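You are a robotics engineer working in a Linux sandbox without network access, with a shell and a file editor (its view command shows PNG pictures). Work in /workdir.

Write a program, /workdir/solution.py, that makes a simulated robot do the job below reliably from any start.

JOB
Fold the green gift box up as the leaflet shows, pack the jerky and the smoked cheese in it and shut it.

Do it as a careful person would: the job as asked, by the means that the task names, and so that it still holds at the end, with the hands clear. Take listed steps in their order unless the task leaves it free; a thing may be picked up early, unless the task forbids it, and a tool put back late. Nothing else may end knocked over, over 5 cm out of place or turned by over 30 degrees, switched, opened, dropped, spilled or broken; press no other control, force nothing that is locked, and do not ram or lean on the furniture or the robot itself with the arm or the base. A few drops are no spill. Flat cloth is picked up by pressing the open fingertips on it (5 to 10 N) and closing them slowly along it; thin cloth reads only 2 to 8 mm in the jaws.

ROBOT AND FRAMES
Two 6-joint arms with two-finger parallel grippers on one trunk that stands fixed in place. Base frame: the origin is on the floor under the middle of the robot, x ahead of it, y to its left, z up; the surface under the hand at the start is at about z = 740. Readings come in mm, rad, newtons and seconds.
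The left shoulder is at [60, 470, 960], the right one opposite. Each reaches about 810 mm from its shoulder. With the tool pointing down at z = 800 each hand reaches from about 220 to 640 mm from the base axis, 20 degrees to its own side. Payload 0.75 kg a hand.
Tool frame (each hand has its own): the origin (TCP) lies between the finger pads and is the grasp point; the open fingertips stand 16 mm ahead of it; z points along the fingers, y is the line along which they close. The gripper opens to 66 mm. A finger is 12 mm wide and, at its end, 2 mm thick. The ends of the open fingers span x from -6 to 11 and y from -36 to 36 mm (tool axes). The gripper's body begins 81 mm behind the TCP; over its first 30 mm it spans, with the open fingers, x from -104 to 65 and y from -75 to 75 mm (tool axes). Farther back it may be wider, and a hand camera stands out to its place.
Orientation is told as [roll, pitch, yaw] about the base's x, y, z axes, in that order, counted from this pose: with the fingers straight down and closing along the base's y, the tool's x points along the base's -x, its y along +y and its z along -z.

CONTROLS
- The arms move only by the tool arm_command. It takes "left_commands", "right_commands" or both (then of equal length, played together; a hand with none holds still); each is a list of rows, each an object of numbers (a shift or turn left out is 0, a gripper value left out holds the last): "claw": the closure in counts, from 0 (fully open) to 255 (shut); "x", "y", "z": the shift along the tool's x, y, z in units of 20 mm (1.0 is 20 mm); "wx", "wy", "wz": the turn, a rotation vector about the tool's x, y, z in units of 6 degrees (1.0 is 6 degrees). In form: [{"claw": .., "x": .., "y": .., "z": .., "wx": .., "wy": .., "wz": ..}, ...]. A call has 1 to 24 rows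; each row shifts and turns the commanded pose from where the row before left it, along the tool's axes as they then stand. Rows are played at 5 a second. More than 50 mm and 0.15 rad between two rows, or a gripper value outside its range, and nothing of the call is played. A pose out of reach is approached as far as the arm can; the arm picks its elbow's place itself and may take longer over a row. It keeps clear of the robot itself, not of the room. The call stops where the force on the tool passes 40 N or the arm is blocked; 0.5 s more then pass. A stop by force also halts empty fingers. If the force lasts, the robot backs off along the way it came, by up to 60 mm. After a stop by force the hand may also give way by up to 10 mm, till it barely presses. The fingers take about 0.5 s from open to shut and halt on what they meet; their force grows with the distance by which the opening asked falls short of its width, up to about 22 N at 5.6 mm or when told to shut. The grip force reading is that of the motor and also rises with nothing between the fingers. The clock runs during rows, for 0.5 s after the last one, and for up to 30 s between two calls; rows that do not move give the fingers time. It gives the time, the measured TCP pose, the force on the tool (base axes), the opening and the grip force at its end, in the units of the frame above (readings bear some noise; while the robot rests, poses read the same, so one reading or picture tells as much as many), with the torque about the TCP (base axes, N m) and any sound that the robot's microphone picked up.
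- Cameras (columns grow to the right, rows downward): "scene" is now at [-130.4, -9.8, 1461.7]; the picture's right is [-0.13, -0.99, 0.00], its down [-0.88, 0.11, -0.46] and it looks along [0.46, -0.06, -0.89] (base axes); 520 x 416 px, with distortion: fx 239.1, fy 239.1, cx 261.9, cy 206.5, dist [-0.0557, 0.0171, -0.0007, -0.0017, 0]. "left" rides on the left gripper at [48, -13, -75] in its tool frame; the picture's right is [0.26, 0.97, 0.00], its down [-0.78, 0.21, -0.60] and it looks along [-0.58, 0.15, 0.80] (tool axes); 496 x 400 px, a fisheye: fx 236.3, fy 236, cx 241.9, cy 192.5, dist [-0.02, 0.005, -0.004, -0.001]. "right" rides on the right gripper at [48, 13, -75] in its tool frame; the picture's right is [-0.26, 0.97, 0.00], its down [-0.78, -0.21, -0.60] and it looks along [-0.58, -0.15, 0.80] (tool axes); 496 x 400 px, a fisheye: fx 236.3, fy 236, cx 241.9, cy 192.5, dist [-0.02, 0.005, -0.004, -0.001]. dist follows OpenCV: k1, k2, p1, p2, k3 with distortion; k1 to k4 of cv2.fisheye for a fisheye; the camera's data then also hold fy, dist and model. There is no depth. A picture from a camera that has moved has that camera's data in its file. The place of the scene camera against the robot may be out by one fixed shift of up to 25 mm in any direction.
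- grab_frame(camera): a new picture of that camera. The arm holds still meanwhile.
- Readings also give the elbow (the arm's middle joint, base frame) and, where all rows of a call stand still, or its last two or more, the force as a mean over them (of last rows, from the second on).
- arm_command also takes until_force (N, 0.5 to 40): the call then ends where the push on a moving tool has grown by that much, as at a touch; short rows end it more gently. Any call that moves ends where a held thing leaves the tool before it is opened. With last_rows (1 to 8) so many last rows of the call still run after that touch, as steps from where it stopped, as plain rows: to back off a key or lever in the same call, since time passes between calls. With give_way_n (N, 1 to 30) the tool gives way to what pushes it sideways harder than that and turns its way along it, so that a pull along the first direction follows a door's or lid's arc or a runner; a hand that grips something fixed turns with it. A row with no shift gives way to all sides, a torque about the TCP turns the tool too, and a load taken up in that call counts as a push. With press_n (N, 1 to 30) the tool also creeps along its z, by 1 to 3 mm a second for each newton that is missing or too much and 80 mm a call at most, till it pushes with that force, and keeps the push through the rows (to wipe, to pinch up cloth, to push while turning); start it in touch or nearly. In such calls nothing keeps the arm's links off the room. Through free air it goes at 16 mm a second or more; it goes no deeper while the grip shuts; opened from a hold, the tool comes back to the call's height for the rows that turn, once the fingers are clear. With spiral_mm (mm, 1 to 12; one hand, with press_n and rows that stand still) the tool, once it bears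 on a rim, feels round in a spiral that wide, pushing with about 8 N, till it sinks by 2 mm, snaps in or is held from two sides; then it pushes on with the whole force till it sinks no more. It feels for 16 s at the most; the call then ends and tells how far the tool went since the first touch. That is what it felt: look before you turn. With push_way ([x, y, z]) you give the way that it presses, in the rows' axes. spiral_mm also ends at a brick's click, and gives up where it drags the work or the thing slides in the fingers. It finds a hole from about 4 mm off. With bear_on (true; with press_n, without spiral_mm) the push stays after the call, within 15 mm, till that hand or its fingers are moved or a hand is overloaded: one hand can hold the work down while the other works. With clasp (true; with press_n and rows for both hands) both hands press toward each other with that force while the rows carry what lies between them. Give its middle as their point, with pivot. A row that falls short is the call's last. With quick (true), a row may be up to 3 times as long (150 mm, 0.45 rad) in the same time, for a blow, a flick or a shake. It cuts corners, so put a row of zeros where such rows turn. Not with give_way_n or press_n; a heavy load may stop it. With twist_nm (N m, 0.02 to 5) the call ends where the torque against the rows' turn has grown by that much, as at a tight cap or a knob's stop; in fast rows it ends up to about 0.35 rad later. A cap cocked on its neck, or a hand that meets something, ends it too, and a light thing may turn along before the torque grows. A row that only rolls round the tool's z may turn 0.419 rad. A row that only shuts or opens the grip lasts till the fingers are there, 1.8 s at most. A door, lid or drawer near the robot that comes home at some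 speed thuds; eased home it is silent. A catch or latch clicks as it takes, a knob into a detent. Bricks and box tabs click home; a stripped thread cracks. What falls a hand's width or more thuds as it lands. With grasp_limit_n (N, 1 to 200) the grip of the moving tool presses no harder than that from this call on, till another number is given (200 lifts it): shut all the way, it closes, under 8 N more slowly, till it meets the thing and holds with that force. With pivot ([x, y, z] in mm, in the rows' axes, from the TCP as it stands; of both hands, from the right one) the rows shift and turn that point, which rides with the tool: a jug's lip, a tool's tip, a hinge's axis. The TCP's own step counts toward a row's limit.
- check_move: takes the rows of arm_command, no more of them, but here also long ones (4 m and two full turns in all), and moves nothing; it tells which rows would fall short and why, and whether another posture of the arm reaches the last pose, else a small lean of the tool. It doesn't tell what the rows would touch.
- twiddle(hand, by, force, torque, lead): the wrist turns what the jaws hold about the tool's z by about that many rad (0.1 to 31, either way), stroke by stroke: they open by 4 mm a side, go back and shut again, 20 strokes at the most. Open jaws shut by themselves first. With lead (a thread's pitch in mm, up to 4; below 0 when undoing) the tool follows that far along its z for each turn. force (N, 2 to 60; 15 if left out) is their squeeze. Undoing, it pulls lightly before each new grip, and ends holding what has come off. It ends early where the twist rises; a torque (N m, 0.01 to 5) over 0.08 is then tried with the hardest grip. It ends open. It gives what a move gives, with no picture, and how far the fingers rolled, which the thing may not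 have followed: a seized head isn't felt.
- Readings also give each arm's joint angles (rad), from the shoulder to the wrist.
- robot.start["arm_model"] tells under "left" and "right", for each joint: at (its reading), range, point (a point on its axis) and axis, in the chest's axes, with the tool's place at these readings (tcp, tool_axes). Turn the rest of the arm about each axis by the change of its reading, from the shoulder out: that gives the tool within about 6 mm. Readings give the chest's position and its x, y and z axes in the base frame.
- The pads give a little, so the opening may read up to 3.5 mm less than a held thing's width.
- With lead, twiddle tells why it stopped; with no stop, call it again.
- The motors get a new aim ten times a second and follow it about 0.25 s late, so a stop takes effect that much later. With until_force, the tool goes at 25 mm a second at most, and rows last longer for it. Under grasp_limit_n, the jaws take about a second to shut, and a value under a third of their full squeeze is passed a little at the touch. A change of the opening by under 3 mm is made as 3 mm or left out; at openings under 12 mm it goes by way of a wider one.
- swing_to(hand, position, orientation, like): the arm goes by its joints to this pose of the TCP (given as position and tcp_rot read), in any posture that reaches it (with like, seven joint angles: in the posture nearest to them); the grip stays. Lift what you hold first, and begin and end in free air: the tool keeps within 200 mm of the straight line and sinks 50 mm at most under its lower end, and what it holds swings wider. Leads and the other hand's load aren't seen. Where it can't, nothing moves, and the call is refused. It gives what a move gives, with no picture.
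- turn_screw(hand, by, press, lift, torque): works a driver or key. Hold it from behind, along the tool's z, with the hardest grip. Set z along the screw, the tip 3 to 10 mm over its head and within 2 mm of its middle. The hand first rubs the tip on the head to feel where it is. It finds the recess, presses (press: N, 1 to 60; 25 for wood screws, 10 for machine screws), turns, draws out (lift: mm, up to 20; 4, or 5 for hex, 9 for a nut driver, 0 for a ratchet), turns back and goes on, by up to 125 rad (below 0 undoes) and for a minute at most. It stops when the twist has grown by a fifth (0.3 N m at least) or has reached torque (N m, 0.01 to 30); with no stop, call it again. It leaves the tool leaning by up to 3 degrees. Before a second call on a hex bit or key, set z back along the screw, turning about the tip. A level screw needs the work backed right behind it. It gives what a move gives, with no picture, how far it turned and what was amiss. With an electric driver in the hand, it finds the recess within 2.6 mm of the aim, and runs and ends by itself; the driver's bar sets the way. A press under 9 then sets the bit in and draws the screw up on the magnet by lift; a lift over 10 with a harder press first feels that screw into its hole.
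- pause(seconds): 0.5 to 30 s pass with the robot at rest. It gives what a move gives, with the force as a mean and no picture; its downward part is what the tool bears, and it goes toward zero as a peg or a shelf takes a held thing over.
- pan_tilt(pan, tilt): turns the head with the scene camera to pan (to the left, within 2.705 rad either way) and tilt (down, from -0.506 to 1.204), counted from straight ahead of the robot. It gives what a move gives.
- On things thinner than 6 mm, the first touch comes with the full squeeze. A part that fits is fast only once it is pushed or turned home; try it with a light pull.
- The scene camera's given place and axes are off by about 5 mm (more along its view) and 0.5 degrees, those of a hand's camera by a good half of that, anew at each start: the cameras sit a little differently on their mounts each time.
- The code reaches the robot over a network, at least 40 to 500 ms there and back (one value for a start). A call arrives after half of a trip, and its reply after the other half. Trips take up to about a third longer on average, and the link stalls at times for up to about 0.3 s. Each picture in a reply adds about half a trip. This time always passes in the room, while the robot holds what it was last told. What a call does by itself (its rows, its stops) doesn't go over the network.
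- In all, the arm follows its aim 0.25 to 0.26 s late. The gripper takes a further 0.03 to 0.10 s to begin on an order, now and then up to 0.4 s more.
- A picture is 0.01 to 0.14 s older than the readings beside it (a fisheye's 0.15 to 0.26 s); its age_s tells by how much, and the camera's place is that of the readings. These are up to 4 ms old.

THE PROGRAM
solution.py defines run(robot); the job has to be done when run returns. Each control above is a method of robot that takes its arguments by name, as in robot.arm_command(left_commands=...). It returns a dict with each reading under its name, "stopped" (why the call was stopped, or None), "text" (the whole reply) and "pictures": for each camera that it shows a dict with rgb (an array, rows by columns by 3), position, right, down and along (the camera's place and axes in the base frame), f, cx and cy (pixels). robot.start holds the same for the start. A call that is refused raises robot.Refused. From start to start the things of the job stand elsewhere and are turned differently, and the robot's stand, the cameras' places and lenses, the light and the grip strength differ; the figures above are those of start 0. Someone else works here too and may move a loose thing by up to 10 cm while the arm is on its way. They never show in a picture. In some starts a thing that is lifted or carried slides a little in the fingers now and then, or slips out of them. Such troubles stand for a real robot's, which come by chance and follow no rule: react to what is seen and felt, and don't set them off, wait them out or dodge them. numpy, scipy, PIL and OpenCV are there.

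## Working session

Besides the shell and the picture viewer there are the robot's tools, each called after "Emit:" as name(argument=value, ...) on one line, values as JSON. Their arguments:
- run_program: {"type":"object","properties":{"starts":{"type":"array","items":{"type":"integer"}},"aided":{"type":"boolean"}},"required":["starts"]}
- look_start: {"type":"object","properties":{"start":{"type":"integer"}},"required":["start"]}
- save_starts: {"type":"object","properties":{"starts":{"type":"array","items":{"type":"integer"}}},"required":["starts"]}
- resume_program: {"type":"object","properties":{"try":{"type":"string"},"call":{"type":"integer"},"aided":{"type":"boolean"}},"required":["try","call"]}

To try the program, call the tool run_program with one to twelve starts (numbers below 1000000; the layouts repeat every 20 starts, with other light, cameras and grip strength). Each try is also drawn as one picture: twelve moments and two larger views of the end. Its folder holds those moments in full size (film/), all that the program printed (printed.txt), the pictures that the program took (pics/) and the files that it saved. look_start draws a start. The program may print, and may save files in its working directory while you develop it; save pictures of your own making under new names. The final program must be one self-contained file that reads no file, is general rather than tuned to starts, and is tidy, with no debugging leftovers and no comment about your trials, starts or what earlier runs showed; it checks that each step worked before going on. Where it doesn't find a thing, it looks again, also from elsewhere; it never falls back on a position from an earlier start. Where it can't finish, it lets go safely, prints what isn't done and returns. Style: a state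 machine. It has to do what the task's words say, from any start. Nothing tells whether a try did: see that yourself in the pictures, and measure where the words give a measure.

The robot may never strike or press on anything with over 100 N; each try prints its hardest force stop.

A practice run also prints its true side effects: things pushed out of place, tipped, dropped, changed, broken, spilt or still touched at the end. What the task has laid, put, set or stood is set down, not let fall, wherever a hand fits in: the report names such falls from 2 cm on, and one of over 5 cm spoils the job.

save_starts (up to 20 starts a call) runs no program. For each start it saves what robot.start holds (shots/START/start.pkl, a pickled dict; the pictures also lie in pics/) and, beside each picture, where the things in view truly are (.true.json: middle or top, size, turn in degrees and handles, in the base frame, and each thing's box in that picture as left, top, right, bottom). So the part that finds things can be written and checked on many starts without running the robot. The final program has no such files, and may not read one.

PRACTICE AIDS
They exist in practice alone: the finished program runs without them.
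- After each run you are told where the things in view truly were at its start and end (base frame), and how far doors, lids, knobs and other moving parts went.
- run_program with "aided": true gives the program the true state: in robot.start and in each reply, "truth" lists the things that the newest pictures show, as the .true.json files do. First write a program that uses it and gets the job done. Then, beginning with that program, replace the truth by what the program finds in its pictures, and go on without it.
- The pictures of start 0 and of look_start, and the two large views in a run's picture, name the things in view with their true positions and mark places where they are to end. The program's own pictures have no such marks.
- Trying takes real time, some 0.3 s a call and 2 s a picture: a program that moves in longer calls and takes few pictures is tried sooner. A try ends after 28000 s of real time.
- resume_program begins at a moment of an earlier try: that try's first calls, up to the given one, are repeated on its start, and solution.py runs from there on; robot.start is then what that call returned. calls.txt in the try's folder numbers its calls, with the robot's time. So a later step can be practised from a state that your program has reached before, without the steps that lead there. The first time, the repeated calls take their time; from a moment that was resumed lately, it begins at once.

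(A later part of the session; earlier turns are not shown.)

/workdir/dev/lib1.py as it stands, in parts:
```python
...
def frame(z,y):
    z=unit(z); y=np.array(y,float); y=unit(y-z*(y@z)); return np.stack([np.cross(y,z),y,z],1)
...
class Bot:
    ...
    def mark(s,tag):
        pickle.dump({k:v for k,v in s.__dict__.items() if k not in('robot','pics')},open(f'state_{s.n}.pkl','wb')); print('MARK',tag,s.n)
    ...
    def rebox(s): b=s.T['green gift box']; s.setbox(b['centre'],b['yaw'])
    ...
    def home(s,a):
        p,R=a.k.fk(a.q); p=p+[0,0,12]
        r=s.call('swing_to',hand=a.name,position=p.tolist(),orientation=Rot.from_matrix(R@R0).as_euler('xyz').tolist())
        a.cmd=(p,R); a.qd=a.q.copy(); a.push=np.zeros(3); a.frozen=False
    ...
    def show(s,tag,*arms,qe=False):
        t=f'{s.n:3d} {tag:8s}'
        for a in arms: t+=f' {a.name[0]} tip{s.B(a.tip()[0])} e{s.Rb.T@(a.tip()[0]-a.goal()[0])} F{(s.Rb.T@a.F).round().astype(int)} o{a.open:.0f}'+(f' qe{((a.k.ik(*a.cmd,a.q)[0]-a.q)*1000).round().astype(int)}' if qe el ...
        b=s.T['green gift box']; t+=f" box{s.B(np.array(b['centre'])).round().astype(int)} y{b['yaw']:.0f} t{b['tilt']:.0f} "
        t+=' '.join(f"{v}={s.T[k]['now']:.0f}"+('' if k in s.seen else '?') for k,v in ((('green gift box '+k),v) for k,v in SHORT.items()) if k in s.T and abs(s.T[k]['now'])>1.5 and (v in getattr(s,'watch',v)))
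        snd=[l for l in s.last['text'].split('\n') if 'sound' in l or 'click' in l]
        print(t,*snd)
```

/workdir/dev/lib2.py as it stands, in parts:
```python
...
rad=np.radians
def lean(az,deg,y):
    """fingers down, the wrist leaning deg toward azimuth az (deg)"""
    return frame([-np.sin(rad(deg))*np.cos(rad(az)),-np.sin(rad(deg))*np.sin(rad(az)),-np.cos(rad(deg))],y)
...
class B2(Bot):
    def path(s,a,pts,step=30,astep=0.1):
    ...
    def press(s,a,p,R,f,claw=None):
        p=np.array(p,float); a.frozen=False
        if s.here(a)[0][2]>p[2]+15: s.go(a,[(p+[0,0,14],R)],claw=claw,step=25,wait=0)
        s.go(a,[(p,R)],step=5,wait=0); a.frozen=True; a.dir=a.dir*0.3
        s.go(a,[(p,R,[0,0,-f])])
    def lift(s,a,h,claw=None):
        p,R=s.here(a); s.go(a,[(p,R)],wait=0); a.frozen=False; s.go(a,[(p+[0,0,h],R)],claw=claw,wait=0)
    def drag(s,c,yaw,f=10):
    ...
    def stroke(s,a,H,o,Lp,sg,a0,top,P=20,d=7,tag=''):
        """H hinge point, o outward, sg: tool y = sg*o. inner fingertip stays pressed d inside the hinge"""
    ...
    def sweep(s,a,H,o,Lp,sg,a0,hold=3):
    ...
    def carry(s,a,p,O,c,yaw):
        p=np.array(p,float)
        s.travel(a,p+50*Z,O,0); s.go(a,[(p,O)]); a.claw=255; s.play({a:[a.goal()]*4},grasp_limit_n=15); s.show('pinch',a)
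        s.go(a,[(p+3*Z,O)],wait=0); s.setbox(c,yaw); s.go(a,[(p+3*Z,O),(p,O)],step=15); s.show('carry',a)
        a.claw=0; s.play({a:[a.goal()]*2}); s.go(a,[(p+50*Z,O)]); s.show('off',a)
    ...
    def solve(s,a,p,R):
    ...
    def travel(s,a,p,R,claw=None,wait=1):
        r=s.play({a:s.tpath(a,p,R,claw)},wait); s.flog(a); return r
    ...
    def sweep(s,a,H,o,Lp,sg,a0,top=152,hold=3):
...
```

```bash
cd /workdir; cat dev/lib2.py
```

```text
from lib1 import *
rad=np.radians
def lean(az,deg,y):
    """fingers down, the wrist leaning deg toward azimuth az (deg)"""
    return frame([-np.sin(rad(deg))*np.cos(rad(az)),-np.sin(rad(deg))*np.sin(rad(az)),-np.cos(rad(deg))],y)
def rot(axis,deg): return Rot.from_rotvec(unit(axis)*rad(deg)).as_matrix()
U,V,Z=np.eye(3)
class B2(Bot):
    def path(s,a,pts,step=30,astep=0.1):
        cur=a.goal(); P=[]; f0=a.push; c0=a.claw
        for p,R,*f in pts:
            nx=s.W(p,R); Q=line(cur,nx,step,astep); cur=nx
            f1=s.Rb@np.array(f[0],float) if f and f[0] is not None else np.zeros(3)
            c1=f[1] if len(f)>1 else c0
            Q+=[Q[-1]]*int(max(0,np.ceil(np.linalg.norm(f1-f0)/4)-len(Q)))
            P+=[(p,R,f0+(f1-f0)*(i+1)/len(Q),c0+(c1-c0)*(i+1)/len(Q)) for i,(p,R) in enumerate(Q)]; f0=f1; c0=c1
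        return P
    def go(s,a,pts,step=30,claw=None,wait=1,astep=0.1,**kw):
        if claw is not None: a.claw=claw
        r=s.play({a:s.path(a,pts,step,astep)},wait,**kw); s.flog(a); return r
    def both(s,l,r,step=30,wait=1,**kw):
        r=s.play({s.L:s.path(s.L,l,step),s.R:s.path(s.R,r,step)},wait,**kw); s.flog(s.L); s.flog(s.R); return r
    def flog(s,a):
        if not a.push.any() and s.B(a.tip()[0])[2]>12:
            with open('flog.txt','a') as f: print(a.name,*a.dir.round(2),*((a.k.ik(*a.cmd,a.q)[0]-a.q)*1000).round(1),*a.q.round(3),file=f)
    def here(s,a): p,R=a.goal(); return s.B(p),s.Rb.T@R
    def ang(s,k): return s.T['green gift box '+{v:k for k,v in SHORT.items()}[k]]['now']
    def press(s,a,p,R,f,claw=None):
        p=np.array(p,float); a.frozen=False
        if s.here(a)[0][2]>p[2]+15: s.go(a,[(p+[0,0,14],R)],claw=claw,step=25,wait=0)
        s.go(a,[(p,R)],step=5,wait=0); a.frozen=True; a.dir=a.dir*0.3
        s.go(a,[(p,R,[0,0,-f])])
    def lift(s,a,h,claw=None):
        p,R=s.here(a); s.go(a,[(p,R)],wait=0); a.frozen=False; s.go(a,[(p+[0,0,h],R)],claw=claw,wait=0)
    def drag(s,c,yaw,f=10):
        L,R=s.L,s.R; pl=np.array([0,200,3.]); pr=np.array([0,-110,3.])
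        Ol=s.Rb.T@frame(-Z,U); Or=s.Rb.T@lean(-110,25,-U)
        s.both([(pl+[0,0,60],Ol,None,255),(pl+[0,0,14],Ol)],[(pr+[0,0,60],Or,None,255),(pr+[0,0,14],Or)],step=40)
        s.both([(pl,Ol),(pl,Ol,-f*Z)],[(pr,Or),(pr,Or,-f*Z)],step=5); s.show('press',L,R)
        tl,tr=s.B(L.tip()[0]),s.B(R.tip()[0]); Wl,Wr=s.Rb@Ol,s.Rb@Or
        y0=np.degrees(np.arctan2(s.Rb[1,0],s.Rb[0,0])); c0=s.c.copy(); c=np.r_[c,740.]
        n=int(max(np.linalg.norm(c-c0),abs(rad(yaw-y0))*200)/12)+1; P={L:[],R:[]}
        for t in np.arange(1,n+1)/n:
            for a,p,O in((L,tl,Wl),(R,tr,Wr)):
                w=c0+(c-c0)*t+rot(Z,y0+(yaw-y0)*t)@p; d=w-(P[a][-1][0] if P[a] else a.goal()[0]); d[2]=0
                P[a].append((w,O,-f*Z+0.45*f*unit(d)))
        s.play(P); s.setbox(c,yaw); s.show('drag',L,R)
        s.both([(*s.here(L),-f*Z)],[(*s.here(R),-f*Z)],wait=0)
        s.both([s.here(L),(s.here(L)[0]+60*Z,s.here(L)[1])],[s.here(R),(s.here(R)[0]+60*Z,s.here(R)[1])]); s.show('up',L,R)
    def stroke(s,a,H,o,Lp,sg,a0,top,P=20,d=7,tag=''):
        """H hinge point, o outward, sg: tool y = sg*o. inner fingertip stays pressed d inside the hinge"""
        def S(phi,g):
            t=rad(phi); y=np.cos(t)*o+np.sin(t)*Z; O=frame(np.sin(t)*o-np.cos(t)*Z,sg*y)
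            return (*s.W(H-d*o+3*Z+g/2*y,O),-P*Z)
        edge=lambda al: np.array([Lp*np.cos(rad(al))+d,Lp*np.sin(rad(al))-1.5])
        h0=edge(a0)@[np.sin(rad(2)),np.cos(rad(2))]
        def geo(al):
            e=edge(al); g=np.sqrt(e@e-h0*h0); return np.degrees(np.arctan2(e[1],e[0])-np.arctan2(h0,g)),g
        tab=np.array([geo(x) for x in np.arange(a0,110,1.)]); G=lambda p: np.interp(p,tab[:,0],tab[:,1])
        if not getattr(a,'frozen',False):
            p,O,_=S(-2,66); s.press(a,s.B(p),s.Rb.T@O,P,claw=0); s.show('press',a)
        a.claw=255; s.play({a:[S(-2,g) for g in np.linspace(66,G(-2),4)[1:]]},wait=2,grasp_limit_n=10); s.show('close',a)
        s.play({a:[S(p,G(p)) for p in np.linspace(-2,top,int(top/4)+2)[1:]]},wait=3); s.show('roll',a)
        a.claw=0; s.play({a:[(*a.goal(),-f*Z) for f in (12,4)]},wait=0); a.frozen=False
        s.play({a:[(S(p,66)[0]+min(8,4+4*i)*Z,S(p,66)[1],0*Z) for i,p in enumerate(np.linspace(top,-2,int(top/6)+2))]},wait=0); s.show('open',a)
    def sweep(s,a,H,o,Lp,sg,a0,hold=3):
        O=frame(-Z,sg*o)
        def P(al):
            t=rad(al); n=-np.sin(t)*o+np.cos(t)*Z; f=np.interp(al,[a0,a0+10,90,135],[1,3,3,5])
            if al<=90: p=(Lp*np.cos(t)+1.5)*o+max(3,Lp*np.sin(t)-16)*Z; F=-f*o
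            else: p=(Lp-16)*(np.cos(t)*o+np.sin(t)*Z)+1.5*Z-1.5*n; F=f*n
            return (H+p-33*o,O,F)
        a.frozen=False
        s.go(a,[P(x) for x in np.linspace(a0,90,8)],step=10); s.show('sweep',a)
        s.go(a,[P(x) for x in np.linspace(100,140,5)],step=10); s.call('pause',seconds=hold); s.show('sweep',a)
        s.go(a,[P(x)[:2] for x in (120,100,80)]+[(H+(Lp*.45-33)*o+(Lp+15)*Z,O)],step=15); s.show('back',a)
    def carry(s,a,p,O,c,yaw):
        p=np.array(p,float)
        s.travel(a,p+50*Z,O,0); s.go(a,[(p,O)]); a.claw=255; s.play({a:[a.goal()]*4},grasp_limit_n=15); s.show('pinch',a)
        s.go(a,[(p+3*Z,O)],wait=0); s.setbox(c,yaw); s.go(a,[(p+3*Z,O),(p,O)],step=15); s.show('carry',a)
        a.claw=0; s.play({a:[a.goal()]*2}); s.go(a,[(p+50*Z,O)]); s.show('off',a)
    def ear(s,a,su,sv,hold=3):
        H=np.array([su*86.5,sv*78.3,28])
        def P(al,dz=0,du=0):
            e=np.cos(rad(al))*sv*V-np.sin(rad(al))*su*U; x=su*e
            return (H+32*e+dz*Z+du*su*U,frame(-Z,np.cross(-Z,x)))
        s.travel(a,*P(0,50,5),100); s.go(a,[P(0,0,5)]); s.show('ear',a)
        a.claw=255; s.play({a:s.path(a,[P(0)])*4},grasp_limit_n=15); s.show('pinch',a)
        s.go(a,[P(x) for x in range(8,137,8)],astep=.142); s.call('pause',seconds=hold); s.show('turn',a)
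        s.go(a,[P(x) for x in range(128,79,-8)],astep=.142,wait=0); a.claw=100; s.play({a:[a.goal()]*2}); s.go(a,[P(80,50)]); s.show('off',a)
    def solve(s,a,p,R):
        best=None
        for roll in (0,-2,2):
            d=p-a.k.pt[0]; q0=a.k.at.copy(); p0=a.k.p-a.k.pt[0]
            q0[0]+=(np.arctan2(d[1],d[0])-np.arctan2(p0[1],p0[0]))*a.k.ax[0][2]; q0[1:]=[0.3,1.3,0,1.5,roll]
            q0[1:3]=a.k.at[1:3]; q0[4]=a.k.at[4]
            q,e=a.k.ik(p-16*R[:,2]-a.shift,R,q0,100); c=e*10+abs(q[3])
            if best is None or c<best[0]: best=(c,q-a.dq,e)
        return best[1:]
    def tpath(s,a,p,R,claw=None):
        p,R=s.W(p,R); q1,e=s.solve(a,p,R); p0,R0_=a.goal()
        if e>1: print('NOIK',p,e)
        T=np.linspace(0,1,41); Rs=[a.tip(a.qd+(q1-a.qd)*t)[1] for t in T]
        ang=max(np.linalg.norm(Rot.from_matrix(A.T@B_).as_rotvec()) for A,B_ in zip(Rs,Rs[1:]))*40
        n=int(max(ang/0.125,np.linalg.norm(p-p0)/40))+1
        return [(p0+(p-p0)*t,a.tip(a.qd+(q1-a.qd)*t)[1],np.zeros(3),a.claw if claw is None else claw) for t in np.arange(1,n+1)/n]
    def travel(s,a,p,R,claw=None,wait=1):
        r=s.play({a:s.tpath(a,p,R,claw)},wait); s.flog(a); return r
    def chain(s,F,T,I,r,off=1.5):
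        """point on the outer face of the inner wall, r from its hinge"""
        d=lambda a: -np.cos(rad(a))*V+np.sin(rad(a))*Z
        return -81.6*V+1.5*Z+53.1*d(F)+6.6*d(F+T)+r*d(F+T+I)+off*d(F+T+I-90)
    def raise_front(s,a,u,hold=2):
        O=lean(-90,14,V); y=O[:,1]; W=lambda v,z,f=0: (np.array([u,v,z])+33*y,O,f*V)
        s.travel(a,*W(-212,55)[:2],0); s.go(a,[W(-205,14),W(-202,1)],step=10); s.show('pre',a)
        s.go(a,[W(-190,2,2),W(-187,14,3),W(-181,30,2)],step=6); s.show('raise',a)
        O=lean(-90,28,V); y=O[:,1]
        s.go(a,[W(-160,52,1.5),W(-130,66,1.5),W(-96,68,2)],step=12); s.call('pause',seconds=hold); s.show('raise',a)
        s.go(a,[W(-140,62),W(-190,60)],step=20); s.show('off',a)
    def rollover(s,a,u,pitch=0,r=38):
        K=np.array([(22,8,8,32),(38,13,13,34),(54,18,18,36),(62,30,30,38),(76,37,37,42),(86,45,47,30),(87,58,60,22),(88,72,74,14),(89,84,84,6),(90,88,88,0)],float)
        P=[]
        for t in np.arange(0,len(K)-0.99,1/3):
            F,T,I,ln=[np.interp(t,range(len(K)),c) for c in K.T]; O=lean(-90,ln,V); y=O[:,1]; O=rot(y,-pitch)@O
            A=s.chain(F,T,I,r); n=-np.sin(rad(F))*V-np.cos(rad(F))*Z
            g=(1.5-(A+81.6*V-1.5*Z)@n)/(-y@n); g=np.interp(t,[1,2.5,3.3,4],[0,45,52,g]) if t<4 else g
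            P.append((u*U+A-g/2*y,O,np.interp(t,[0,1,4,5],[0,1.5,1.5,0])*V,255*(1-g/66)))
        s.travel(a,P[0][0]+[0,-25,10],P[0][1],255); s.go(a,P[:1]); s.show('pre',a)
        for i in range(1,len(P),3):
            s.go(a,P[i:i+3],step=12); s.show('over',a)
            if i in(13,19): s.look('left')
        a.claw=255; s.play({a:[a.goal()]*4},grasp_limit_n=200); s.show('squeeze',a); s.look('left')
        a.claw=100; s.play({a:[a.goal()]*3}); s.show('open',a); s.lift(a,60); s.show('off',a)
    def plough(s,a,u,hold=3,ln=42,g=32):
        O=lean(-90,ln,V); H=np.array([u,-141.3,0])+g/2*O[:,1]
        def P(al,r=39):
            t=rad(al); n=np.sin(t)*V+np.cos(t)*Z; f=np.interp(al,[0,20,90,135],[1,2,3,4]); h=3.3*(V+np.cos(t)*-V+np.sin(t)*Z)
            Q=lean(-90,np.interp(al,[60,130],[ln,54]),V)
            return (H+g/2*(Q[:,1]-O[:,1])+h+r*(-np.cos(t)*V+np.sin(t)*Z)+1.5*Z-1.5*n*min(1,al/20),Q,f*n)
        s.travel(a,H+[0,-66,50],O,255*(1-g/66)); s.go(a,[(H+[0,-64,14],O),(H+[0,-61,1.5],O)],step=10); s.show('pre',a)
        s.go(a,[P(0,42)],step=6); s.show('plough',a)
        s.go(a,[P(x) for x in np.linspace(15,90,6)],step=10); s.show('plough',a)
        s.go(a,[P(x) for x in np.linspace(100,145,4)],step=10); s.call('pause',seconds=hold); s.show('plough',a)
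        s.go(a,[P(x)[:2] for x in (120,90,60)]+[(H+[0,-50,40],O)],step=15); s.show('back',a)
    def hoist(s,a,u):
        def P(F,d,back=0): O=lean(-90,90-d,V); return (u*U+s.chain(F,0,d-F,18,0)-back*O[:,2],O)
        s.travel(a,*P(0,80,50),80); s.go(a,[P(0,80)]); a.claw=255; s.play({a:[a.goal()]*4},grasp_limit_n=15); s.show('pinch',a)
        s.go(a,[P(F,min(90,80+F)) for F in (10,20,30,40,45)],step=10,wait=5); s.show('hoist',a)
        s.go(a,[P(F,90) for F in (35,22)],step=10,wait=0); a.claw=0; s.play({a:[a.goal()]*3}); s.show('open',a)
    def curl(s,a,u,r=40):
        def C(v,z,ln,g,f=0): O=lean(-90,ln,V); return (np.array([u,v,z])+g/2*O[:,1],O,f*V,255*(1-g/66))
        s.go(a,[C(-165,20,44,66),C(-152,1,44,66)],step=10); s.show('pre',a)
        s.go(a,[C(-138,1,44,66,3)],step=5); s.show('touch',a)
        s.go(a,[C(-137,10,44,66,3),C(-128,14,44,66,2)],step=4); s.show('raise',a)
        s.go(a,[C(-110,30,44,66,2)],step=10); s.show('raise',a)
        s.go(a,[C(-96,42,44,66,2),C(-89,46,44,66,2)],step=10); s.show('raise',a)
        for F,T,I,ln in [(82,40,40,42),(84,52,52,34),(85,63,63,27),(86,73,73,20),(87,82,82,12),(88,87,87,5),(90,90,88,2)]:
            y=lean(-90,ln,V)[:,1]; A=s.chain(F,T,I,r); n=-np.sin(rad(F))*V-np.cos(rad(F))*Z
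            g=(1.5-(A+81.6*V-1.5*Z)@n)/(-y@n); o=A-g*y
            s.go(a,[C(o[1],o[2],ln,g,2)],step=6); s.show('over',a)
        a.claw=255; s.play({a:[a.goal()]*4},grasp_limit_n=200); s.show('squeeze',a); s.look('right')
        a.claw=100; s.play({a:[a.goal()]*3}); s.show('open',a); s.lift(a,70); s.show('off',a)
    def hook(s,a,u,i0=9,hold=3,ln=12,g=40):
        O=lean(-90,ln,V); y=O[:,1]; d=lambda x: -np.cos(rad(x))*V+np.sin(rad(x))*Z
        def P(F,T,I,r,N,A):
            D=F+T+I; p=s.chain(F,T,I,r) if r<50 else s.chain(F,T,I,50.2)+8*O[:,2]
            p[2]=max(p[2],1); return (u*U+p+g/2*y,O,N*d(D+90)+A*d(D))
        p0=P(0,0,i0,50,0,0)[0]
        s.travel(a,p0+[0,-12,50],O,255*(1-g/66)); s.go(a,[(p0+[0,-12,12],O),(p0+[0,-10,0],O)],step=10); s.show('pre',a)
        s.go(a,[P(0,0,i0,50,0,-5)],step=4); s.show('touch',a)
        s.go(a,[P(0,2,20,50,2,-7),P(0,3,32,50,3,-7)],step=5); s.show('hook',a)
        s.go(a,[P(0,3,45,50,3,-6),P(0,3,60,50,3,-4),P(0,3,75,42,3,-3),P(0,3,85,35,4,-2)],step=7); s.show('hook',a)
        s.go(a,[P(20,3,87,35,4,0),P(35,3,88,35,4,0),P(50,3,88,35,4,0)],step=8); s.show('lift',a)
        s.go(a,[P(35,4,103,35,4,0),P(22,5,118,35,4,0),P(13,6,135,35,4,0)],step=8); s.call('pause',seconds=hold); s.show('down',a)
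        s.go(a,[P(20,4,110,35,0,0),P(22,3,80,35,0,0),P(20,3,55,40,0,0)],step=15); s.show('back',a)
    def curl(s,a,u,r=40):
        def C(v,z,ln,g,f=0,pitch=0): O=lean(-90,ln,V); O=rot(O[:,1],-pitch)@O; return (np.array([u,v,z])+g/2*O[:,1],O,f*V,255*(1-g/66))
        s.go(a,[C(-165,30,30,66),C(-155,5,44,66)],step=12); s.show('pre',a)
        s.go(a,[C(-132,8,44,66,1),C(-112,28,45,66,2)],step=10); s.show('raise',a)
        s.go(a,[C(-96,42,46,66,2),C(-87.5,46,46,66,3)],step=10); s.show('raise',a)
        for F,T,I,ln,pt in [(85,3,80,44,0),(85,5,100,36,0),(85,10,120,28,4),(86,30,125,20,8),(87,55,112,12,12),(88,80,95,6,15),(90,90,88,2,15)]:
            y=lean(-90,ln,V)[:,1]; A=s.chain(F,T,I,r); n=-np.sin(rad(F))*V-np.cos(rad(F))*Z
            g=(1.5-(A+81.6*V-1.5*Z)@n)/(-y@n); o=A-g*y
            s.go(a,[C(o[1],o[2],ln,g,2,pt)],step=6); s.show('over',a)
        a.claw=255; s.play({a:[a.goal()]*4},grasp_limit_n=200); s.show('squeeze',a); s.look('right')
        a.claw=100; s.play({a:[a.goal()]*3}); s.show('open',a); s.lift(a,70); s.show('off',a)
    def hook(s,a,u,hold=3,r=22):
        d=lambda x: -np.cos(rad(x))*V+np.sin(rad(x))*Z
        def C(p,ln,g,f=0*Z): O=lean(-90,ln,V); return (u*U+p+g/2*O[:,1],O,f,255*(1-g/66))
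        Q=lambda v,z: v*V+z*Z
        def G(F,D,f=0*Z): return (u*U+s.chain(F,0,D-F,r,0),lean(-90,90-D,V),f)
        s.travel(a,*C(Q(-205,50),44,26)[:2],255*(1-26/66)); s.go(a,[C(Q(-205,14),44,26),C(Q(-202,1),44,26)],step=10); s.show('pre',a)
        s.go(a,[C(Q(-168,1),44,26,V)]+[C(s.chain(F,3,11,r),44,26,2*d(F+100)) for F in(8,20,30)],step=9); s.show('ramp',a)
        s.go(a,[C(s.chain(30,3,11,r),44,g) for g in(14,3,0)],wait=3,grasp_limit_n=200); s.show('pinch',a)
        s.go(a,[G(15,44),G(0,44),G(0,44,-10*Z)],step=10); s.show('down',a)
        s.go(a,[G(0,D,-10*Z) for D in range(52,93,8)],astep=.142); s.show('turn',a)
        s.go(a,[G(F,90,3*d(F+90)) for F in(0,12,25,38,48)],step=12); s.show('hoist',a)
        s.go(a,[G(F,90) for F in(32,15)],step=16,wait=0)
        s.go(a,[C(s.chain(15,0,75,r),0,g) for g in(18,34)]); s.show('open',a)
        s.go(a,[C(s.chain(F,T,I,r),ln,34,6*d(F+I+90)) for F,T,I,ln in((15,3,90,3),(14,4,105,6),(13,5,120,9),(12,6,136,12))],step=8); s.call('pause',seconds=hold); s.show('push',a)
        s.go(a,[C(s.chain(F,3,I,r),12,g) for F,I,g in((18,110,40),(22,80,50),(20,55,66))],step=15); s.show('back',a)
    def sweep(s,a,H,o,Lp,sg,a0,top=152,hold=3):
        O=frame(-Z,sg*o); r=Lp-13
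        def P(al,k=1):
            t=rad(al); n=-np.sin(t)*o+np.cos(t)*Z; f=k*np.interp(al,[a0,a0+10,90,132,150],[1,3,3,5,9])
            if al<=90: p=(Lp*np.cos(t)+1.5)*o+max(3,Lp*np.sin(t)-13)*Z; F=-f*o
            else: p=r*(np.cos(t)*o+np.sin(t)*Z)+1.5*Z-1.5*n; F=f*n
            return (H+p-33*o,O,F)
        def angle():
            p=s.B(a.tip()[0])+33*o-H-1.5*Z; return np.degrees(np.arctan2(p[2],p@o)+np.arcsin(1.5/np.hypot(p[2],p@o))),np.hypot(p[2],p@o)
        a.frozen=False
        s.go(a,[P(x) for x in np.linspace(a0,90,8)],step=10); s.show('sweep',a)
        s.go(a,[P(x) for x in np.linspace(100,top-3,5)],step=10); aim=top-3
        for i in range(3):
            e=top-angle()[0]; s.show('at %.0f r%.0f'%angle(),a)
            if e<1.5: break
            aim+=e; s.go(a,[P(aim)])
        s.call('pause',seconds=hold); s.show('at %.0f r%.0f'%angle(),a)
        s.go(a,[P(x,0) for x in (130,110,90)]+[(H+(Lp*.3-33)*o+(Lp+15)*Z,O)],step=15); s.show('back',a)
```

```bash
cd /workdir; cat dev/dry.py dev/clear.py dev/mont.py dev/stage_sides_ears.py dev/cam.py; cat dev/an4.py; ls runs; ls start0 start0/pics
```

```text
import sys,importlib.util; sys.path.insert(0,'/workdir/dev')
import lib2,lib1
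from lib2 import *
os.makedirs('/tmp/dry',exist_ok=True); os.chdir('/tmp/dry')
class Fake:
    Refused=RuntimeError
    def __init__(s):
        s.start={'clock':1}
        if len(sys.argv)>1:
            s.start=pickle.load(open('/workdir/runs/004_start0/log.pkl','rb'))[0][3]; s.start['truth']=[{'name':'green gift box','centre':[338,16,741],'yaw':1}]
def call(s,f,**kw):
    s.n+=1
    for k,rows in kw.items():
        if k.endswith('commands'):
            for r in rows:
                if r and (np.linalg.norm([r['x'],r['y'],r['z']])>2.5 or np.linalg.norm([r['wx'],r['wy'],r['wz']])*rad(6)>0.15): print('ROW TOO LONG',s.n,k,r)
    for a in s.arms.values(): a.q=a.qd.copy(); a.open=66*(1-a.claw/255)
    return dict(stopped=None,pictures={'left':0,'right':0,'scene':0})
Bot.call=call; Bot.rebox=lambda s:None; Bot.mark=lambda s,t:print('MARK',t,s.n); Bot.show=lambda s,*a,**k:None; B2.flog=lambda s,a:None
sp=importlib.util.spec_from_file_location('sol','/workdir/solution.py'); m=importlib.util.module_from_spec(sp); sp.loader.exec_module(m); m.run(Fake())
import numpy as np
def hand_pts(op):
    P=[(x,y,z) for x in np.linspace(-104,65,8) for y in np.linspace(-75,75,7) for z in (-97,-127,-160) if not(x<-60 and abs(y)>51)]
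    for s in(1,-1):
        for z,t,x0,x1 in((0,2,-5,6),(-20,11,-7,12),(-45,23,-10,25),(-71,35,-15,45),(-97,35,-15,50)):
            P+=[(x,s*(op/2+y),z) for x in(x0,x1) for y in(0,t)]
    return np.array(P,float)
def dist(Q,p,R,op):
    q=(Q-p)@R
    def box(lo,hi): return np.linalg.norm(np.maximum(np.maximum(np.array(lo)-q,q-np.array(hi)),0),axis=1).min()
    return min(box([-60,-75,-170],[65,75,-97]),box([-104,-51,-170],[65,51,-97]),box([-15,-op/2-35,-97],[48,op/2+35,-60]),box([-9,-op/2-20,-60],[25,op/2+20,-25]),box([-6,-op/2-6,-25],[10,op/2+6,0]))
def clear(A,B):
    PA=hand_pts(A[2])@A[1].T+A[0]; PB=hand_pts(B[2])@B[1].T+B[0]
    return min(dist(PA,*B),dist(PB,*A)),PA,PB
import sys,glob,cv2,numpy as np,os
run=sys.argv[1] if len(sys.argv)>1 and sys.argv[1]!='-' else sorted(glob.glob('runs/*'))[-1]
if not os.path.isdir(run): run=glob.glob(f'runs/{run}_*')[0]
sel=sys.argv[2] if len(sys.argv)>2 else ':'
cols=int(sys.argv[3]) if len(sys.argv)>3 else 3
sc=float(sys.argv[4]) if len(sys.argv)>4 else 1
F=[f for f in sorted(glob.glob(run+'/pics/*.png')) if not os.path.basename(f).startswith('000')]
F=eval('F['+sel+']') if ':' in sel else [F[int(i)] for i in sel.split(',')]
ims=[]
for f in F:
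    im=cv2.imread(f)
    if 'scene' in f:
        import json; sys.path.insert(0,'/workdir/dev'); from cam import project
        j=json.load(open(f[:-3]+'json')); u,v=project(j,[350,50,790.]); u=int(np.clip(u-124,0,520-248)); v=int(np.clip(v-110,0,216))
        im=cv2.resize(im[v:v+200,u:u+248],(496,400),interpolation=cv2.INTER_CUBIC)
    else: im=im[::-1,::-1]
    im=(255*(im/255.)**0.75).astype(np.uint8)
    im=cv2.resize(im,None,fx=sc,fy=sc,interpolation=cv2.INTER_CUBIC if sc>=1 else cv2.INTER_AREA)
    cv2.putText(im,os.path.basename(f)[:-4],(5,20),0,.6,(0,0,255),2); ims.append(im)
while len(ims)%cols: ims.append(ims[0]*0)
cv2.imwrite('v.png',np.vstack([np.hstack(ims[i:i+cols]) for i in range(0,len(ims),cols)]))
import sys; sys.path.insert(0,'/workdir/dev')
from lib2 import *
def run(robot):
    b=B2(robot,pickle.load(open('/workdir/dev/cal0.pkl','rb'))); L,R=b.L,b.R
    Hd=lean(-100,35,V)
    su=-1; o=su*U; H=o*86.5+50*V; sg=-su
    b.travel(L,H+25*o+90*Z,frame(-Z,sg*o),0)
    b.travel(R,[0,-65,70],Hd); b.press(R,[0,-65,3],Hd,18); b.show('hold',R); b.rebox()
    b.stroke(L,H,o,53.2,sg,0,24); b.stroke(L,H,o,53.2,sg,11,38); b.mark('strokes')
    b.sweep(L,H,o,53.2,sg,25); b.lift(R,60); b.rebox(); b.mark('side')
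    b.travel(R,[0,-165,70],Hd); b.carry(L,[-89,30,28],frame(-Z,-U),[345,170],0); b.rebox(); b.mark('carried')
    for su in (1,-1):
        Hd=lean(-85,29,rot(Z,-su*42)@U); b.travel(R,[-su*65,-178,50],Hd); b.press(R,[-su*65,-178,3],Hd,18); b.show('hold',R)
        for sv in (-1,1): b.rebox(); b.ear(L,su,sv)
        b.lift(R,50); b.mark('ears')
    b.travel(L,[0,60,170],frame([0,-.2,-1],U),0); b.look('left')
import numpy as np, cv2
def project(pic, P):
    P=np.asarray(P,float); sh=P.shape[:-1]
    d=P.reshape(-1,3)-np.array(pic['position'])
    x,y,z=d@np.array(pic['right']),d@np.array(pic['down']),d@np.array(pic['along'])
    k=pic['dist']
    if pic['model']=='fisheye':
        r=np.hypot(x,y)+1e-9; t=np.arctan2(r,z); t2=t*t
        s=t*(1+t2*(k[0]+t2*(k[1]+t2*(k[2]+t2*k[3]))))/r
        a,b=x*s,y*s
        a=np.where(t<1.4,a,1e3)
    else:
        zz=np.maximum(z,1e-3); a,b=x/zz,y/zz; r2=a*a+b*b
        s=1+r2*(k[0]+r2*(k[1]+r2*k[4]))
        a,b=a*s+2*k[2]*a*b+k[3]*(r2+2*a*a), b*s+k[2]*(r2+2*b*b)+2*k[3]*a*b
    return np.stack([pic['f']*a+pic['cx'],pic['fy']*b+pic['cy']],-1).reshape(sh+(2,))
def top(pic,x0=50,x1=850,y0=-700,y1=700,res=3,z=741):
    X,Y=np.meshgrid(np.arange(x1,x0,-res),np.arange(y1,y0,-res),indexing='ij')
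    uv=project(pic,np.stack([X,Y,np.full(X.shape,z)],-1)).astype(np.float32)
    return cv2.remap(pic['rgb'],uv[...,0],uv[...,1],cv2.INTER_LINEAR)
import sys; sys.path.insert(0,'/workdir/dev')
from lib0 import *
from cam import *
from scipy.ndimage import map_coordinates, gaussian_filter
np.set_printoptions(precision=1,suppress=True,linewidth=200)
HALF=[(0,-191.5),(30,-191.5),(30,-194),(62,-194),(62,-191.5),(81.5,-191.5),(84,-137),None,(90,-137),(128,-137),(138,-119),(138,-78),(139.7,-78),(139.7,78),(138,78),(138,119),(128,137),(90,137),None,(90,142),(103,151),(115,168),(126.5,190),(126.5,265),(84,280),None,(76.5,289),(65,331),(0,331)]
def samples():
    P=[];N=[]
    for sg in (1,-1):
        for a,b in zip(HALF[:-1],HALF[1:]):
            if a is None or b is None: continue
            a=np.array(a,float);b=np.array(b,float);L=np.linalg.norm(b-a)
            if L<8: continue
            n=np.array([(b-a)[1],-(b-a)[0]])/L
            for t in np.arange(3,L-2,4): P.append((a+(b-a)*t/L)*[sg,1]);N.append(n*[sg,1])
    return np.array(P),np.array(N)
P2,N2=samples()
def moved(pic,x):
    q=dict(pic);Q=Rot.from_rotvec(x[3:]).as_matrix()
    q['position']=np.array(pic['position'])+x[:3]
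    for k in('right','down','along'): q[k]=Q@np.array(pic[k])
    return q
def fit(pic,c,yaw):
    Rb=Rot.from_euler('z',yaw).as_matrix()
    rgb=gaussian_filter(pic['rgb'].astype(float),(0.7,0.7,0)); 
    g=(rgb[...,1]-rgb[...,0]); lum=rgb.max(-1)
    x=np.zeros(6); N=np.c_[N2,0*N2[:,0]]@Rb.T
    for it,rad in enumerate([30,25,20,14,10,7,5,4,3,3]):
        q=moved(pic,x)
        P=np.c_[P2,0*P2[:,0]]@Rb.T+[c[0],c[1],740]
        P[:,2]+=np.where(((q['position']-P)*N).sum(1)>0,0,2.9)
        uv=project(q,P); t=project(q,P+np.cross([0,0,1],N))-uv; n=np.c_[t[:,1],-t[:,0]]; n/=np.linalg.norm(n,axis=1)[:,None]+1e-9
        n*=np.sign(((project(q,P+N)-uv)*n).sum(1))[:,None]
        s=np.arange(-rad-3,rad+3.1,0.5); S=uv[:,None]+n[:,None]*s[None,:,None]
        G=map_coordinates(g,[S[...,1],S[...,0]],order=1,cval=0); Lm=map_coordinates(lum,[S[...,1],S[...,0]],order=1,cval=0)
        D=(G[:,4:-8]-G[:,8:-4])*((G[:,:-12]>12)&(G[:,12:]<-12)&(Lm[:,12:]>80))
        D*=np.exp(-0.5*(s[6:-6]/rad)**2)[None]**0.3
        j=D.argmax(1);ok=D.max(1)>10
        w=np.maximum(D-0.6*D.max(1)[:,None],0)*(np.abs(np.arange(D.shape[1])[None]-j[:,None])<5); d=(w*s[6:-6]).sum(1)/(w.sum(1)+1e-9)
        J=np.stack([((project(moved(pic,x+e),P)-uv)*n).sum(1)/e.sum() for e in np.diag([.1]*3+[1e-3]*3)],1)
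        dx=np.zeros(6); Pr=np.diag([1/15.**2]*3+[1/0.08**2]*3)*(10 if it<3 else 1)
        for k in range(6):
            w=ok/(1+((d-J@dx)/(rad/5))**2)
            dx=np.linalg.solve((J.T*w)@J+Pr,(J.T*w)@d-Pr@x)
        x+=dx
    res=(d-J@dx)[ok]
    return x,ok.sum(),np.median(np.abs(res)),np.linalg.inv((J.T*w)@J+Pr)
if __name__=='__main__':
    log=pickle.load(open('runs/004_start0/log.pkl','rb'))
    yaw=np.radians(1.15);c=np.array([337.8,15.6,742.9])
    out=[];stack=[];s=3.0
    U,V=np.meshgrid(np.arange(160,-160,-1/s),np.arange(350,-215,-1/s),indexing='ij')
    P=np.stack([c[0]+U*np.cos(yaw)-V*np.sin(yaw),c[1]+U*np.sin(yaw)+V*np.cos(yaw),0*U+c[2]],-1)
    acc=np.zeros(U.shape+(3,));W=np.zeros(U.shape)
    for k,h,cc,r in log[1:]:
        if k=='pause': last=r
        if k!='pic' or h=='scene': continue
        pic=r['pictures'][h]; r=last; x,n,m,C=fit(pic,c,yaw); q=moved(pic,x)
        p,R=pose(r,h); Q=Rot.from_rotvec(x[3:]).as_matrix()
        dt=q['position']+Q@(p-pic['position'])-p
        if len(out)%2==0: print(h[0],n,round(m,2),'dtcp',dt,'rot base',np.degrees(x[3:]),'rot tool',np.degrees(R.T@x[3:]),'sd',np.sqrt(np.diag(C))[:3])
        out.append((h,r,x,C,n,m))
        uv=project(q,P).astype(np.float32); im=cv2.remap(pic['rgb'],uv[...,0],uv[...,1],cv2.INTER_CUBIC).astype(float)
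        ok=cv2.erode((cv2.morphologyEx((pic['rgb'][...,1]>70).astype(np.uint8),cv2.MORPH_CLOSE,np.ones((5,5)))),np.ones((7,7)))
        d=q['position']-P; dist=np.linalg.norm(d,axis=-1)
        w=cv2.remap(ok,uv[...,0],uv[...,1],cv2.INTER_NEAREST)*(d[...,2]/dist)**6/dist**4*1e8*(m<0.4)*(n>80)
        acc+=im*w[...,None];W+=w
    pickle.dump(out,open('fit004.pkl','wb'))
    im=(acc/(W[...,None]+1e-12)).clip(0,255).astype(np.uint8)[:,:,::-1].copy()
    cv2.imwrite('mosaic.png',im)
    for sg in(1,-1):
        for a in HALF:
            if a: cv2.circle(im,(int(round((350-a[1])*s)),int(round((160-sg*a[0])*s))),2,(0,0,255),-1)
    cv2.imwrite('v.png',im)
002_start19
003_start19
004_start0
005_start0
006_start0
007_start0
008_start0
009_start0
010_start0
011_start0
012_start0
013_start0
014_start0
015_start0
016_start0
017_start0
018_start0
019_start0
020_start0
021_start0
022_start0
023_start0
024_start0
025_start0
026_start0
027_start0
027_start5
028_start0
029_start0
030_start0
start0:
pics

start0/pics:
000_left.json
000_left.png
000_right.json
000_right.png
000_scene.json
000_scene.png
```

View /workdir/start0/pics/000_scene.png

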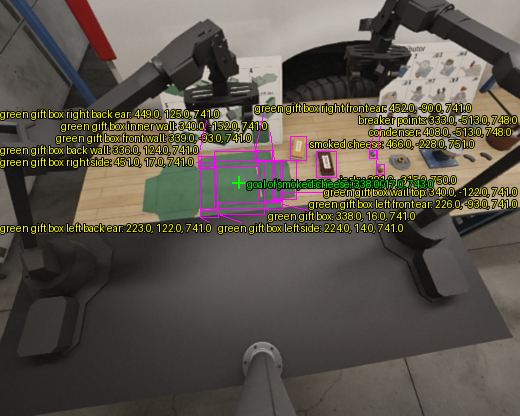

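```bash
cd /workdir; cat > solution.py <<'EOF'
import sys; sys.path.insert(0,'/workdir/dev')
from lib2 import *
def run(robot):
    b=B2(robot,pickle.load(open('/workdir/dev/cal0.pkl','rb'))); L,R=b.L,b.R
    b.home(L); b.home(R); Y=170
    b.drag([335,Y],0); b.rebox(); b.mark('dragged')
    H=np.array([0,-141.3,0]); b.travel(R,[0,-400,130],lean(-90,15,V),255)
    b.travel(L,H+[0,-26,90],frame(-Z,V),0)
    b.stroke(L,H,-V,50.2,-1,0,30,P=18,d=8); b.rebox(); b.stroke(L,H,-V,50.2,-1,7,42,P=18,d=8); b.lift(L,80); b.rebox(); b.mark('strip')
    Hd=lean(-100,35,V)
    for su in (1,-1):
        o=su*U; H=o*86.5+50*V; sg=-su
        b.travel(L,H+25*o+90*Z,frame(-Z,sg*o),0)
        b.travel(R,[0,-65,70],Hd); b.press(R,[0,-65,3],Hd,20); b.show('hold',R); b.rebox()
        b.stroke(L,H,o,53.2,sg,0,24,P=18); b.stroke(L,H,o,53.2,sg,11,36,P=18); b.mark('strokes')
        b.sweep(L,H,o,53.2,sg,25); b.lift(R,60); b.rebox(); b.mark('side')
        b.travel(R,[0,-165,70],Hd); b.carry(L,[su*87,30,28],frame(-Z,-U),[383 if su>0 else 345,Y],0); b.rebox(); b.mark('carried')
EOF
python3 dev/dry.py 0
```

```text
MARK dragged 7
MARK strip 24Traceback (most recent call last):
  File "/workdir/dev/dry.py", line 20, in <module>
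    sp=importlib.util.spec_from_file_location('sol','/workdir/solution.py'); m=importlib.util.module_from_spec(sp); sp.loader.exec_module(m); m.run(Fake())
                                                                                                                                              ~~~~~^^^^^^^^
  File "/workdir/solution.py", line 15, in run
    b.stroke(L,H,o,53.2,sg,0,24,P=18); b.stroke(L,H,o,53.2,sg,11,36,P=18); b.mark('strokes')
                                       ~~~~~~~~^^^^^^^^^^^^^^^^^^^^^^^^^^
  File "/workdir/dev/lib2.py", line 63, in stroke
    s.play({a:[S(p,G(p)) for p in np.linspace(-2,top,int(top/4)+2)[1:]]},wait=3); s.show('roll',a)
    ~~~~~~^^^^^^^^^^^^^^^^^^^^^^^^^^^^^^^^^^^^^^^^^^^^^^^^^^^^^^^^^^^^^^^^^^^^^^
  File "/workdir/dev/lib1.py", line 75, in play
    for a,P in paths.items(): rows[a.name+'_commands'].append(a.row(*P[j]) if j<len(P) else {})
                                                              ~~~~~^^^^^^^
  File "/workdir/dev/lib1.py", line 24, in row
    if e>8: raise RuntimeError(f'UNREACH {s.name} {p} {e}')
            ^^^^^^^^^^^^^^^^^^^^^^^^^^^^^^^^^^^^^^^^^^^^^^^
RuntimeError: UNREACH left [439.3 220.  756.4] 19.74699925950993
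```

```bash
cd /workdir; cat > /tmp/t.py <<'EOF'
import sys; sys.path.insert(0,'/workdir/dev')
from lib2 import *
class F: 
    start=pickle.load(open('/workdir/runs/004_start0/log.pkl','rb'))[0][3]
F.start['truth']=[{'name':'green gift box','centre':[338,16,741],'yaw':1}]
b=B2(F,pickle.load(open('/workdir/dev/cal0.pkl','rb'))); L=b.L
np.set_printoptions(precision=2)
print(L.k.rng.T, L.k.at, L.k.pt)
for phi in (0,12,24,30,36,42):
    t=rad(phi); o=U; y=np.cos(t)*o+np.sin(t)*Z; O=frame(np.sin(t)*o-np.cos(t)*Z,-y)
    print(phi,*b.solve(L,np.array([439,220,756.]),O))
EOF
python3 /tmp/t.py; grep -l "su=1\|su in" runs/01[5-9]*/solution.py runs/02*/solution.py 2>/dev/null; ls runs/019_start0
```

```text
[[-3.05 -1.82  0.03 -3.05 -1.83 -3.05]
 [ 3.05  1.22  3.11  3.05  2.2   3.05]] [1.1  0.6  0.72 0.   1.85 1.1 ] [[  60.   470.   911.9]
 [  60.   470.   960. ]
 [ 158.7  275.  1173.9]
 [ 246.1  102.2 1223.8]
 [ 289.8   15.7 1248.8]
 [ 288.6   17.9 1144.1]]
0 [ 0.6   0.64  1.62 -0.04  0.88  2.12] 3.996218678192884e-06
12 [ 0.66  0.57  1.8  -0.26  0.62  2.35] 1.5511752806145283e-05
24 [ 0.73  0.53  1.95 -0.74  0.44  2.85] 4.436706156666816e-05
30 [ 0.76  0.53  2.01 -1.11  0.41 -3.04] 0.0005654109445397709
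36 [ 0.8   0.54  2.06 -1.48  0.44 -2.64] 0.004280432763363431
42 [ 0.83  0.56  2.11 -1.76  0.52 -2.34] 1.865603518841502e-05
runs/017_start0/solution.py
runs/018_start0/solution.py
runs/019_start0/solution.py
runs/020_start0/solution.py
runs/021_start0/solution.py
calls.txt
film
film.png
flog.txt
printed.txt
solution.py
state_34.pkl
```

```bash
cd /workdir; for r in 017 018 019 020; do echo == $r; cat runs/${r}_start0/solution.py; done; head -c 3500 runs/019_start0/printed.txt
```

```text
== 017
import sys; sys.path.insert(0,'/workdir/dev')
from lib2 import *
def run(robot):
    b=B2(robot,pickle.load(open('/workdir/dev/cal0.pkl','rb'))); L,R=b.L,b.R
    b.drag([328,175],0); b.rebox(); b.mark('dragged')
    Hd=lean(-100,35,V)
    for su in (1,-1):
        o=su*U; H=o*86.5+45*V; sg=-su
        b.go(L,[(H+25*o+90*Z,frame(-Z,sg*o))],claw=0)
        b.press(R,[0,-55,3],Hd,18); b.show('hold',R); b.rebox()
        b.stroke(L,H,o,53.2,sg,0,24); b.stroke(L,H,o,53.2,sg,11,38); b.mark('strokes')
        b.sweep(L,H,o,53.2,sg,25); b.lift(R,60); b.rebox(); b.mark('side')
        if su==1: b.carry(L,[89,30,28],frame(-Z,-U),[368,170],0); b.rebox(); b.mark('carried')
    b.look('left')
== 018
import sys; sys.path.insert(0,'/workdir/dev')
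from lib2 import *
def run(robot):
    b=B2(robot,pickle.load(open('/workdir/dev/cal0.pkl','rb'))); L,R=b.L,b.R
    Hd=lean(-100,35,V)
    for su in (1,-1):
        o=su*U; H=o*86.5+45*V; sg=su
        b.travel(L,H+25*o+90*Z,frame(-Z,sg*o),0)
        b.travel(R,[0,-55,70],Hd); b.press(R,[0,-55,3],Hd,18); b.show('hold',R); b.rebox()
        b.stroke(L,H,o,53.2,sg,0,24); b.stroke(L,H,o,53.2,sg,11,38); b.mark('strokes')
        b.sweep(L,H,o,53.2,sg,25); b.lift(R,60); b.rebox(); b.mark('side')
        if su==1: b.travel(R,[0,-130,70],Hd); b.carry(L,[89,30,28],frame(-Z,U),[368,170],0); b.rebox(); b.mark('carried')
    b.look('left')
== 019
import sys; sys.path.insert(0,'/workdir/dev')
from lib2 import *
def run(robot):
    b=B2(robot,pickle.load(open('/workdir/dev/cal0.pkl','rb'))); L,R=b.L,b.R
    Hd=lean(-100,35,V)
    b.travel(R,[0,-130,70],Hd); b.carry(L,[89,30,28],frame(-Z,U),[383,170],0); b.rebox(); b.mark('carried')
    su=-1; o=su*U; H=o*86.5+45*V; sg=su
    b.travel(L,H+25*o+90*Z,frame(-Z,sg*o),0)
    b.travel(R,[0,-55,70],Hd); b.press(R,[0,-55,3],Hd,18); b.show('hold',R); b.rebox()
    b.stroke(L,H,o,53.2,sg,0,24); b.stroke(L,H,o,53.2,sg,11,38); b.mark('strokes')
    b.sweep(L,H,o,53.2,sg,25); b.lift(R,60); b.rebox(); b.mark('side')
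    b.travel(R,[0,-165,70],Hd); b.carry(L,[-89,30,28],frame(-Z,U),[345,170],0); b.rebox(); b.mark('carried')
    for su in (1,-1):
        b.travel(R,[-su*45,-165,50],Hd); b.press(R,[-su*45,-165,3],Hd,18); b.show('hold',R)
        for sv in (-1,1): b.rebox(); b.ear(L,su,sv)
        b.lift(R,50); b.mark('ears')
    b.travel(L,[0,60,170],frame([0,-.2,-1],U),0); b.look('left')
== 020
import sys; sys.path.insert(0,'/workdir/dev')
from lib2 import *
def run(robot):
    b=B2(robot,pickle.load(open('/workdir/dev/cal0.pkl','rb'))); L,R=b.L,b.R
    Hd=lean(-100,35,V)
    su=-1; o=su*U; H=o*86.5+45*V; sg=su
    b.travel(L,H+25*o+90*Z,frame(-Z,sg*o),0)
    b.travel(R,[0,-55,70],Hd); b.press(R,[0,-55,3],Hd,18); b.show('hold',R); b.rebox()
    b.stroke(L,H,o,53.2,sg,0,24); b.stroke(L,H,o,53.2,sg,11,38); b.mark('strokes')
    b.sweep(L,H,o,53.2,sg,25); b.lift(R,60); b.rebox(); b.mark('side')
    b.travel(R,[0,-165,70],Hd); b.carry(L,[-89,30,28],frame(-Z,U),[345,170],0); b.rebox(); b.mark('carried')
    for su in (1,-1):
        b.travel(R,[-su*45,-165,50],Hd); b.press(R,[-su*45,-165,3],Hd,18); b.show('hold',R)
        for sv in (-1,1): b.rebox(); b.ear(L,su,sv)
        b.lift(R,50); b.mark('ears')
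    b.travel(L,[0,60,170],frame([0,-.2,-1],U),0); b.look('left')
 30 pinch    l tip[84.7 28.4 25.1] e[-4.3 -1.6 -2.9] F[-2  2  3] o2 box[-1 -1  1] y3 t0 Rs=89 RFe=-1 RBe=-1
 32 carry    l tip[87.1 27.1 25.9] e[-1.9 -2.9 -2.1] F[-7  4  2] o2 box[ 1 -3  2] y0 t0 Rs=89 RFe=-1 RBe=-1
 34 off      l tip[87.7 28.3 76.5] e[-1.3 -1.7 -1.5] F[ 2 -3 -5] o66 box[ 2 -3  2] y0 t0 Rs=78 RFe=-1 RBe=-1
MARK carried 34
 39 hold     r tip[  1.  -54.    4.2] e[1.  1.  1.2] F[-1 -2 18] o0 box[1 3 1] y0 t0 Rs=78 RFe=-1 RBe=-1
 42 press    l tip[-112.5   42.6    1.8] e[-1.  -2.4 -0.1] F[-2  3 19] o66 box[ 0 -1  1] y0 t0 Rs=78 RFe=-1 RBe=-1
 43 close    l tip[-110.6   42.6    1.9] e[-1.5 -2.4 -0.1] F[ 0  1 16] o61 box[ 0 -1  1] y0 t0 Rs=78 RFe=-1 RBe=-1
 44 roll     l tip[-106.9   42.7   14.9] e[-1.1 -2.3 -0.2] F[-9  9 31] o59 box[ 0 -1  1] y0 t0 Ls=30 Rs=78 RFe=-1 RBe=-1
STOP stopped in row 1 (left hand): the force on the tool passed its limit at 42 N (the readings are from after the stop); the commanded pose is now the measured one
 45 open     l tip[-109.8   42.8   16.4] e[0. 0. 0.] F[-1  2  3] o64 box[ 0 -1  1] y0 t0 Ls=9 Rs=78 RFe=-1 RBe=-1
Traceback (most recent call last):
  File "solution.py", line 10, in run
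    b.stroke(L,H,o,53.2,sg,0,24); b.stroke(L,H,o,53.2,sg,11,38); b.mark('strokes')
                                  ~~~~~~~~^^^^^^^^^^^^^^^^^^^^^
  File "/workdir/dev/lib2.py", line 61, in stroke
    a.claw=255; s.play({a:[S(-2,g) for g in np.linspace(66,G(-2),4)[1:]]},wait=2,grasp_limit_n=12); s.show('close',a)
                ~~~~~~^^^^^^^^^^^^^^^^^^^^^^^^^^^^^^^^^^^^^^^^^^^^^^^^^^^^^^^^^^^^^^^^^^^^^^^^^^^^
  File "/workdir/dev/lib1.py", line 68, in play
    r=s.call('arm_command',**rows,**kw)
  File "/workdir/dev/lib1.py", line 57, in call
    r=getattr(s.robot,f)(**kw); s.n+=1; s.truth(r)
Refused: row 1 steps farther than a row can; nothing moved
```

```bash
cd /workdir; sed -i 's/sg=-su/sg=1/; s/frame(-Z,-U),\[383/frame(-Z,su*U),[383/' solution.py; python3 dev/dry.py 0
```

```text
MARK dragged 7
MARK strip 24
CLEAR call 27 hands 18 table 47
CLEAR call 33 hands 20 table 33
CLEAR call 34 hands 4 table 33
CLEAR call 35 hands 4 table 33
CLEAR call 36 hands 4 table 33
CLEAR call 39 hands 19 table 33
CLEAR call 40 hands 4 table 33
CLEAR call 41 hands 4 table 33
CLEAR call 42 hands 4 table 33
MARK strokes 42
CLEAR call 43 hands 4 table 33
CLEAR call 44 hands 4 table 33
CLEAR call 45 hands 4 table 33
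CLEAR call 47 hands 4 table 33
CLEAR call 49 hands 4 table 63
MARK side 49
MARK carried 57
MARK strokes 76
MARK side 83
MARK carried 91
```

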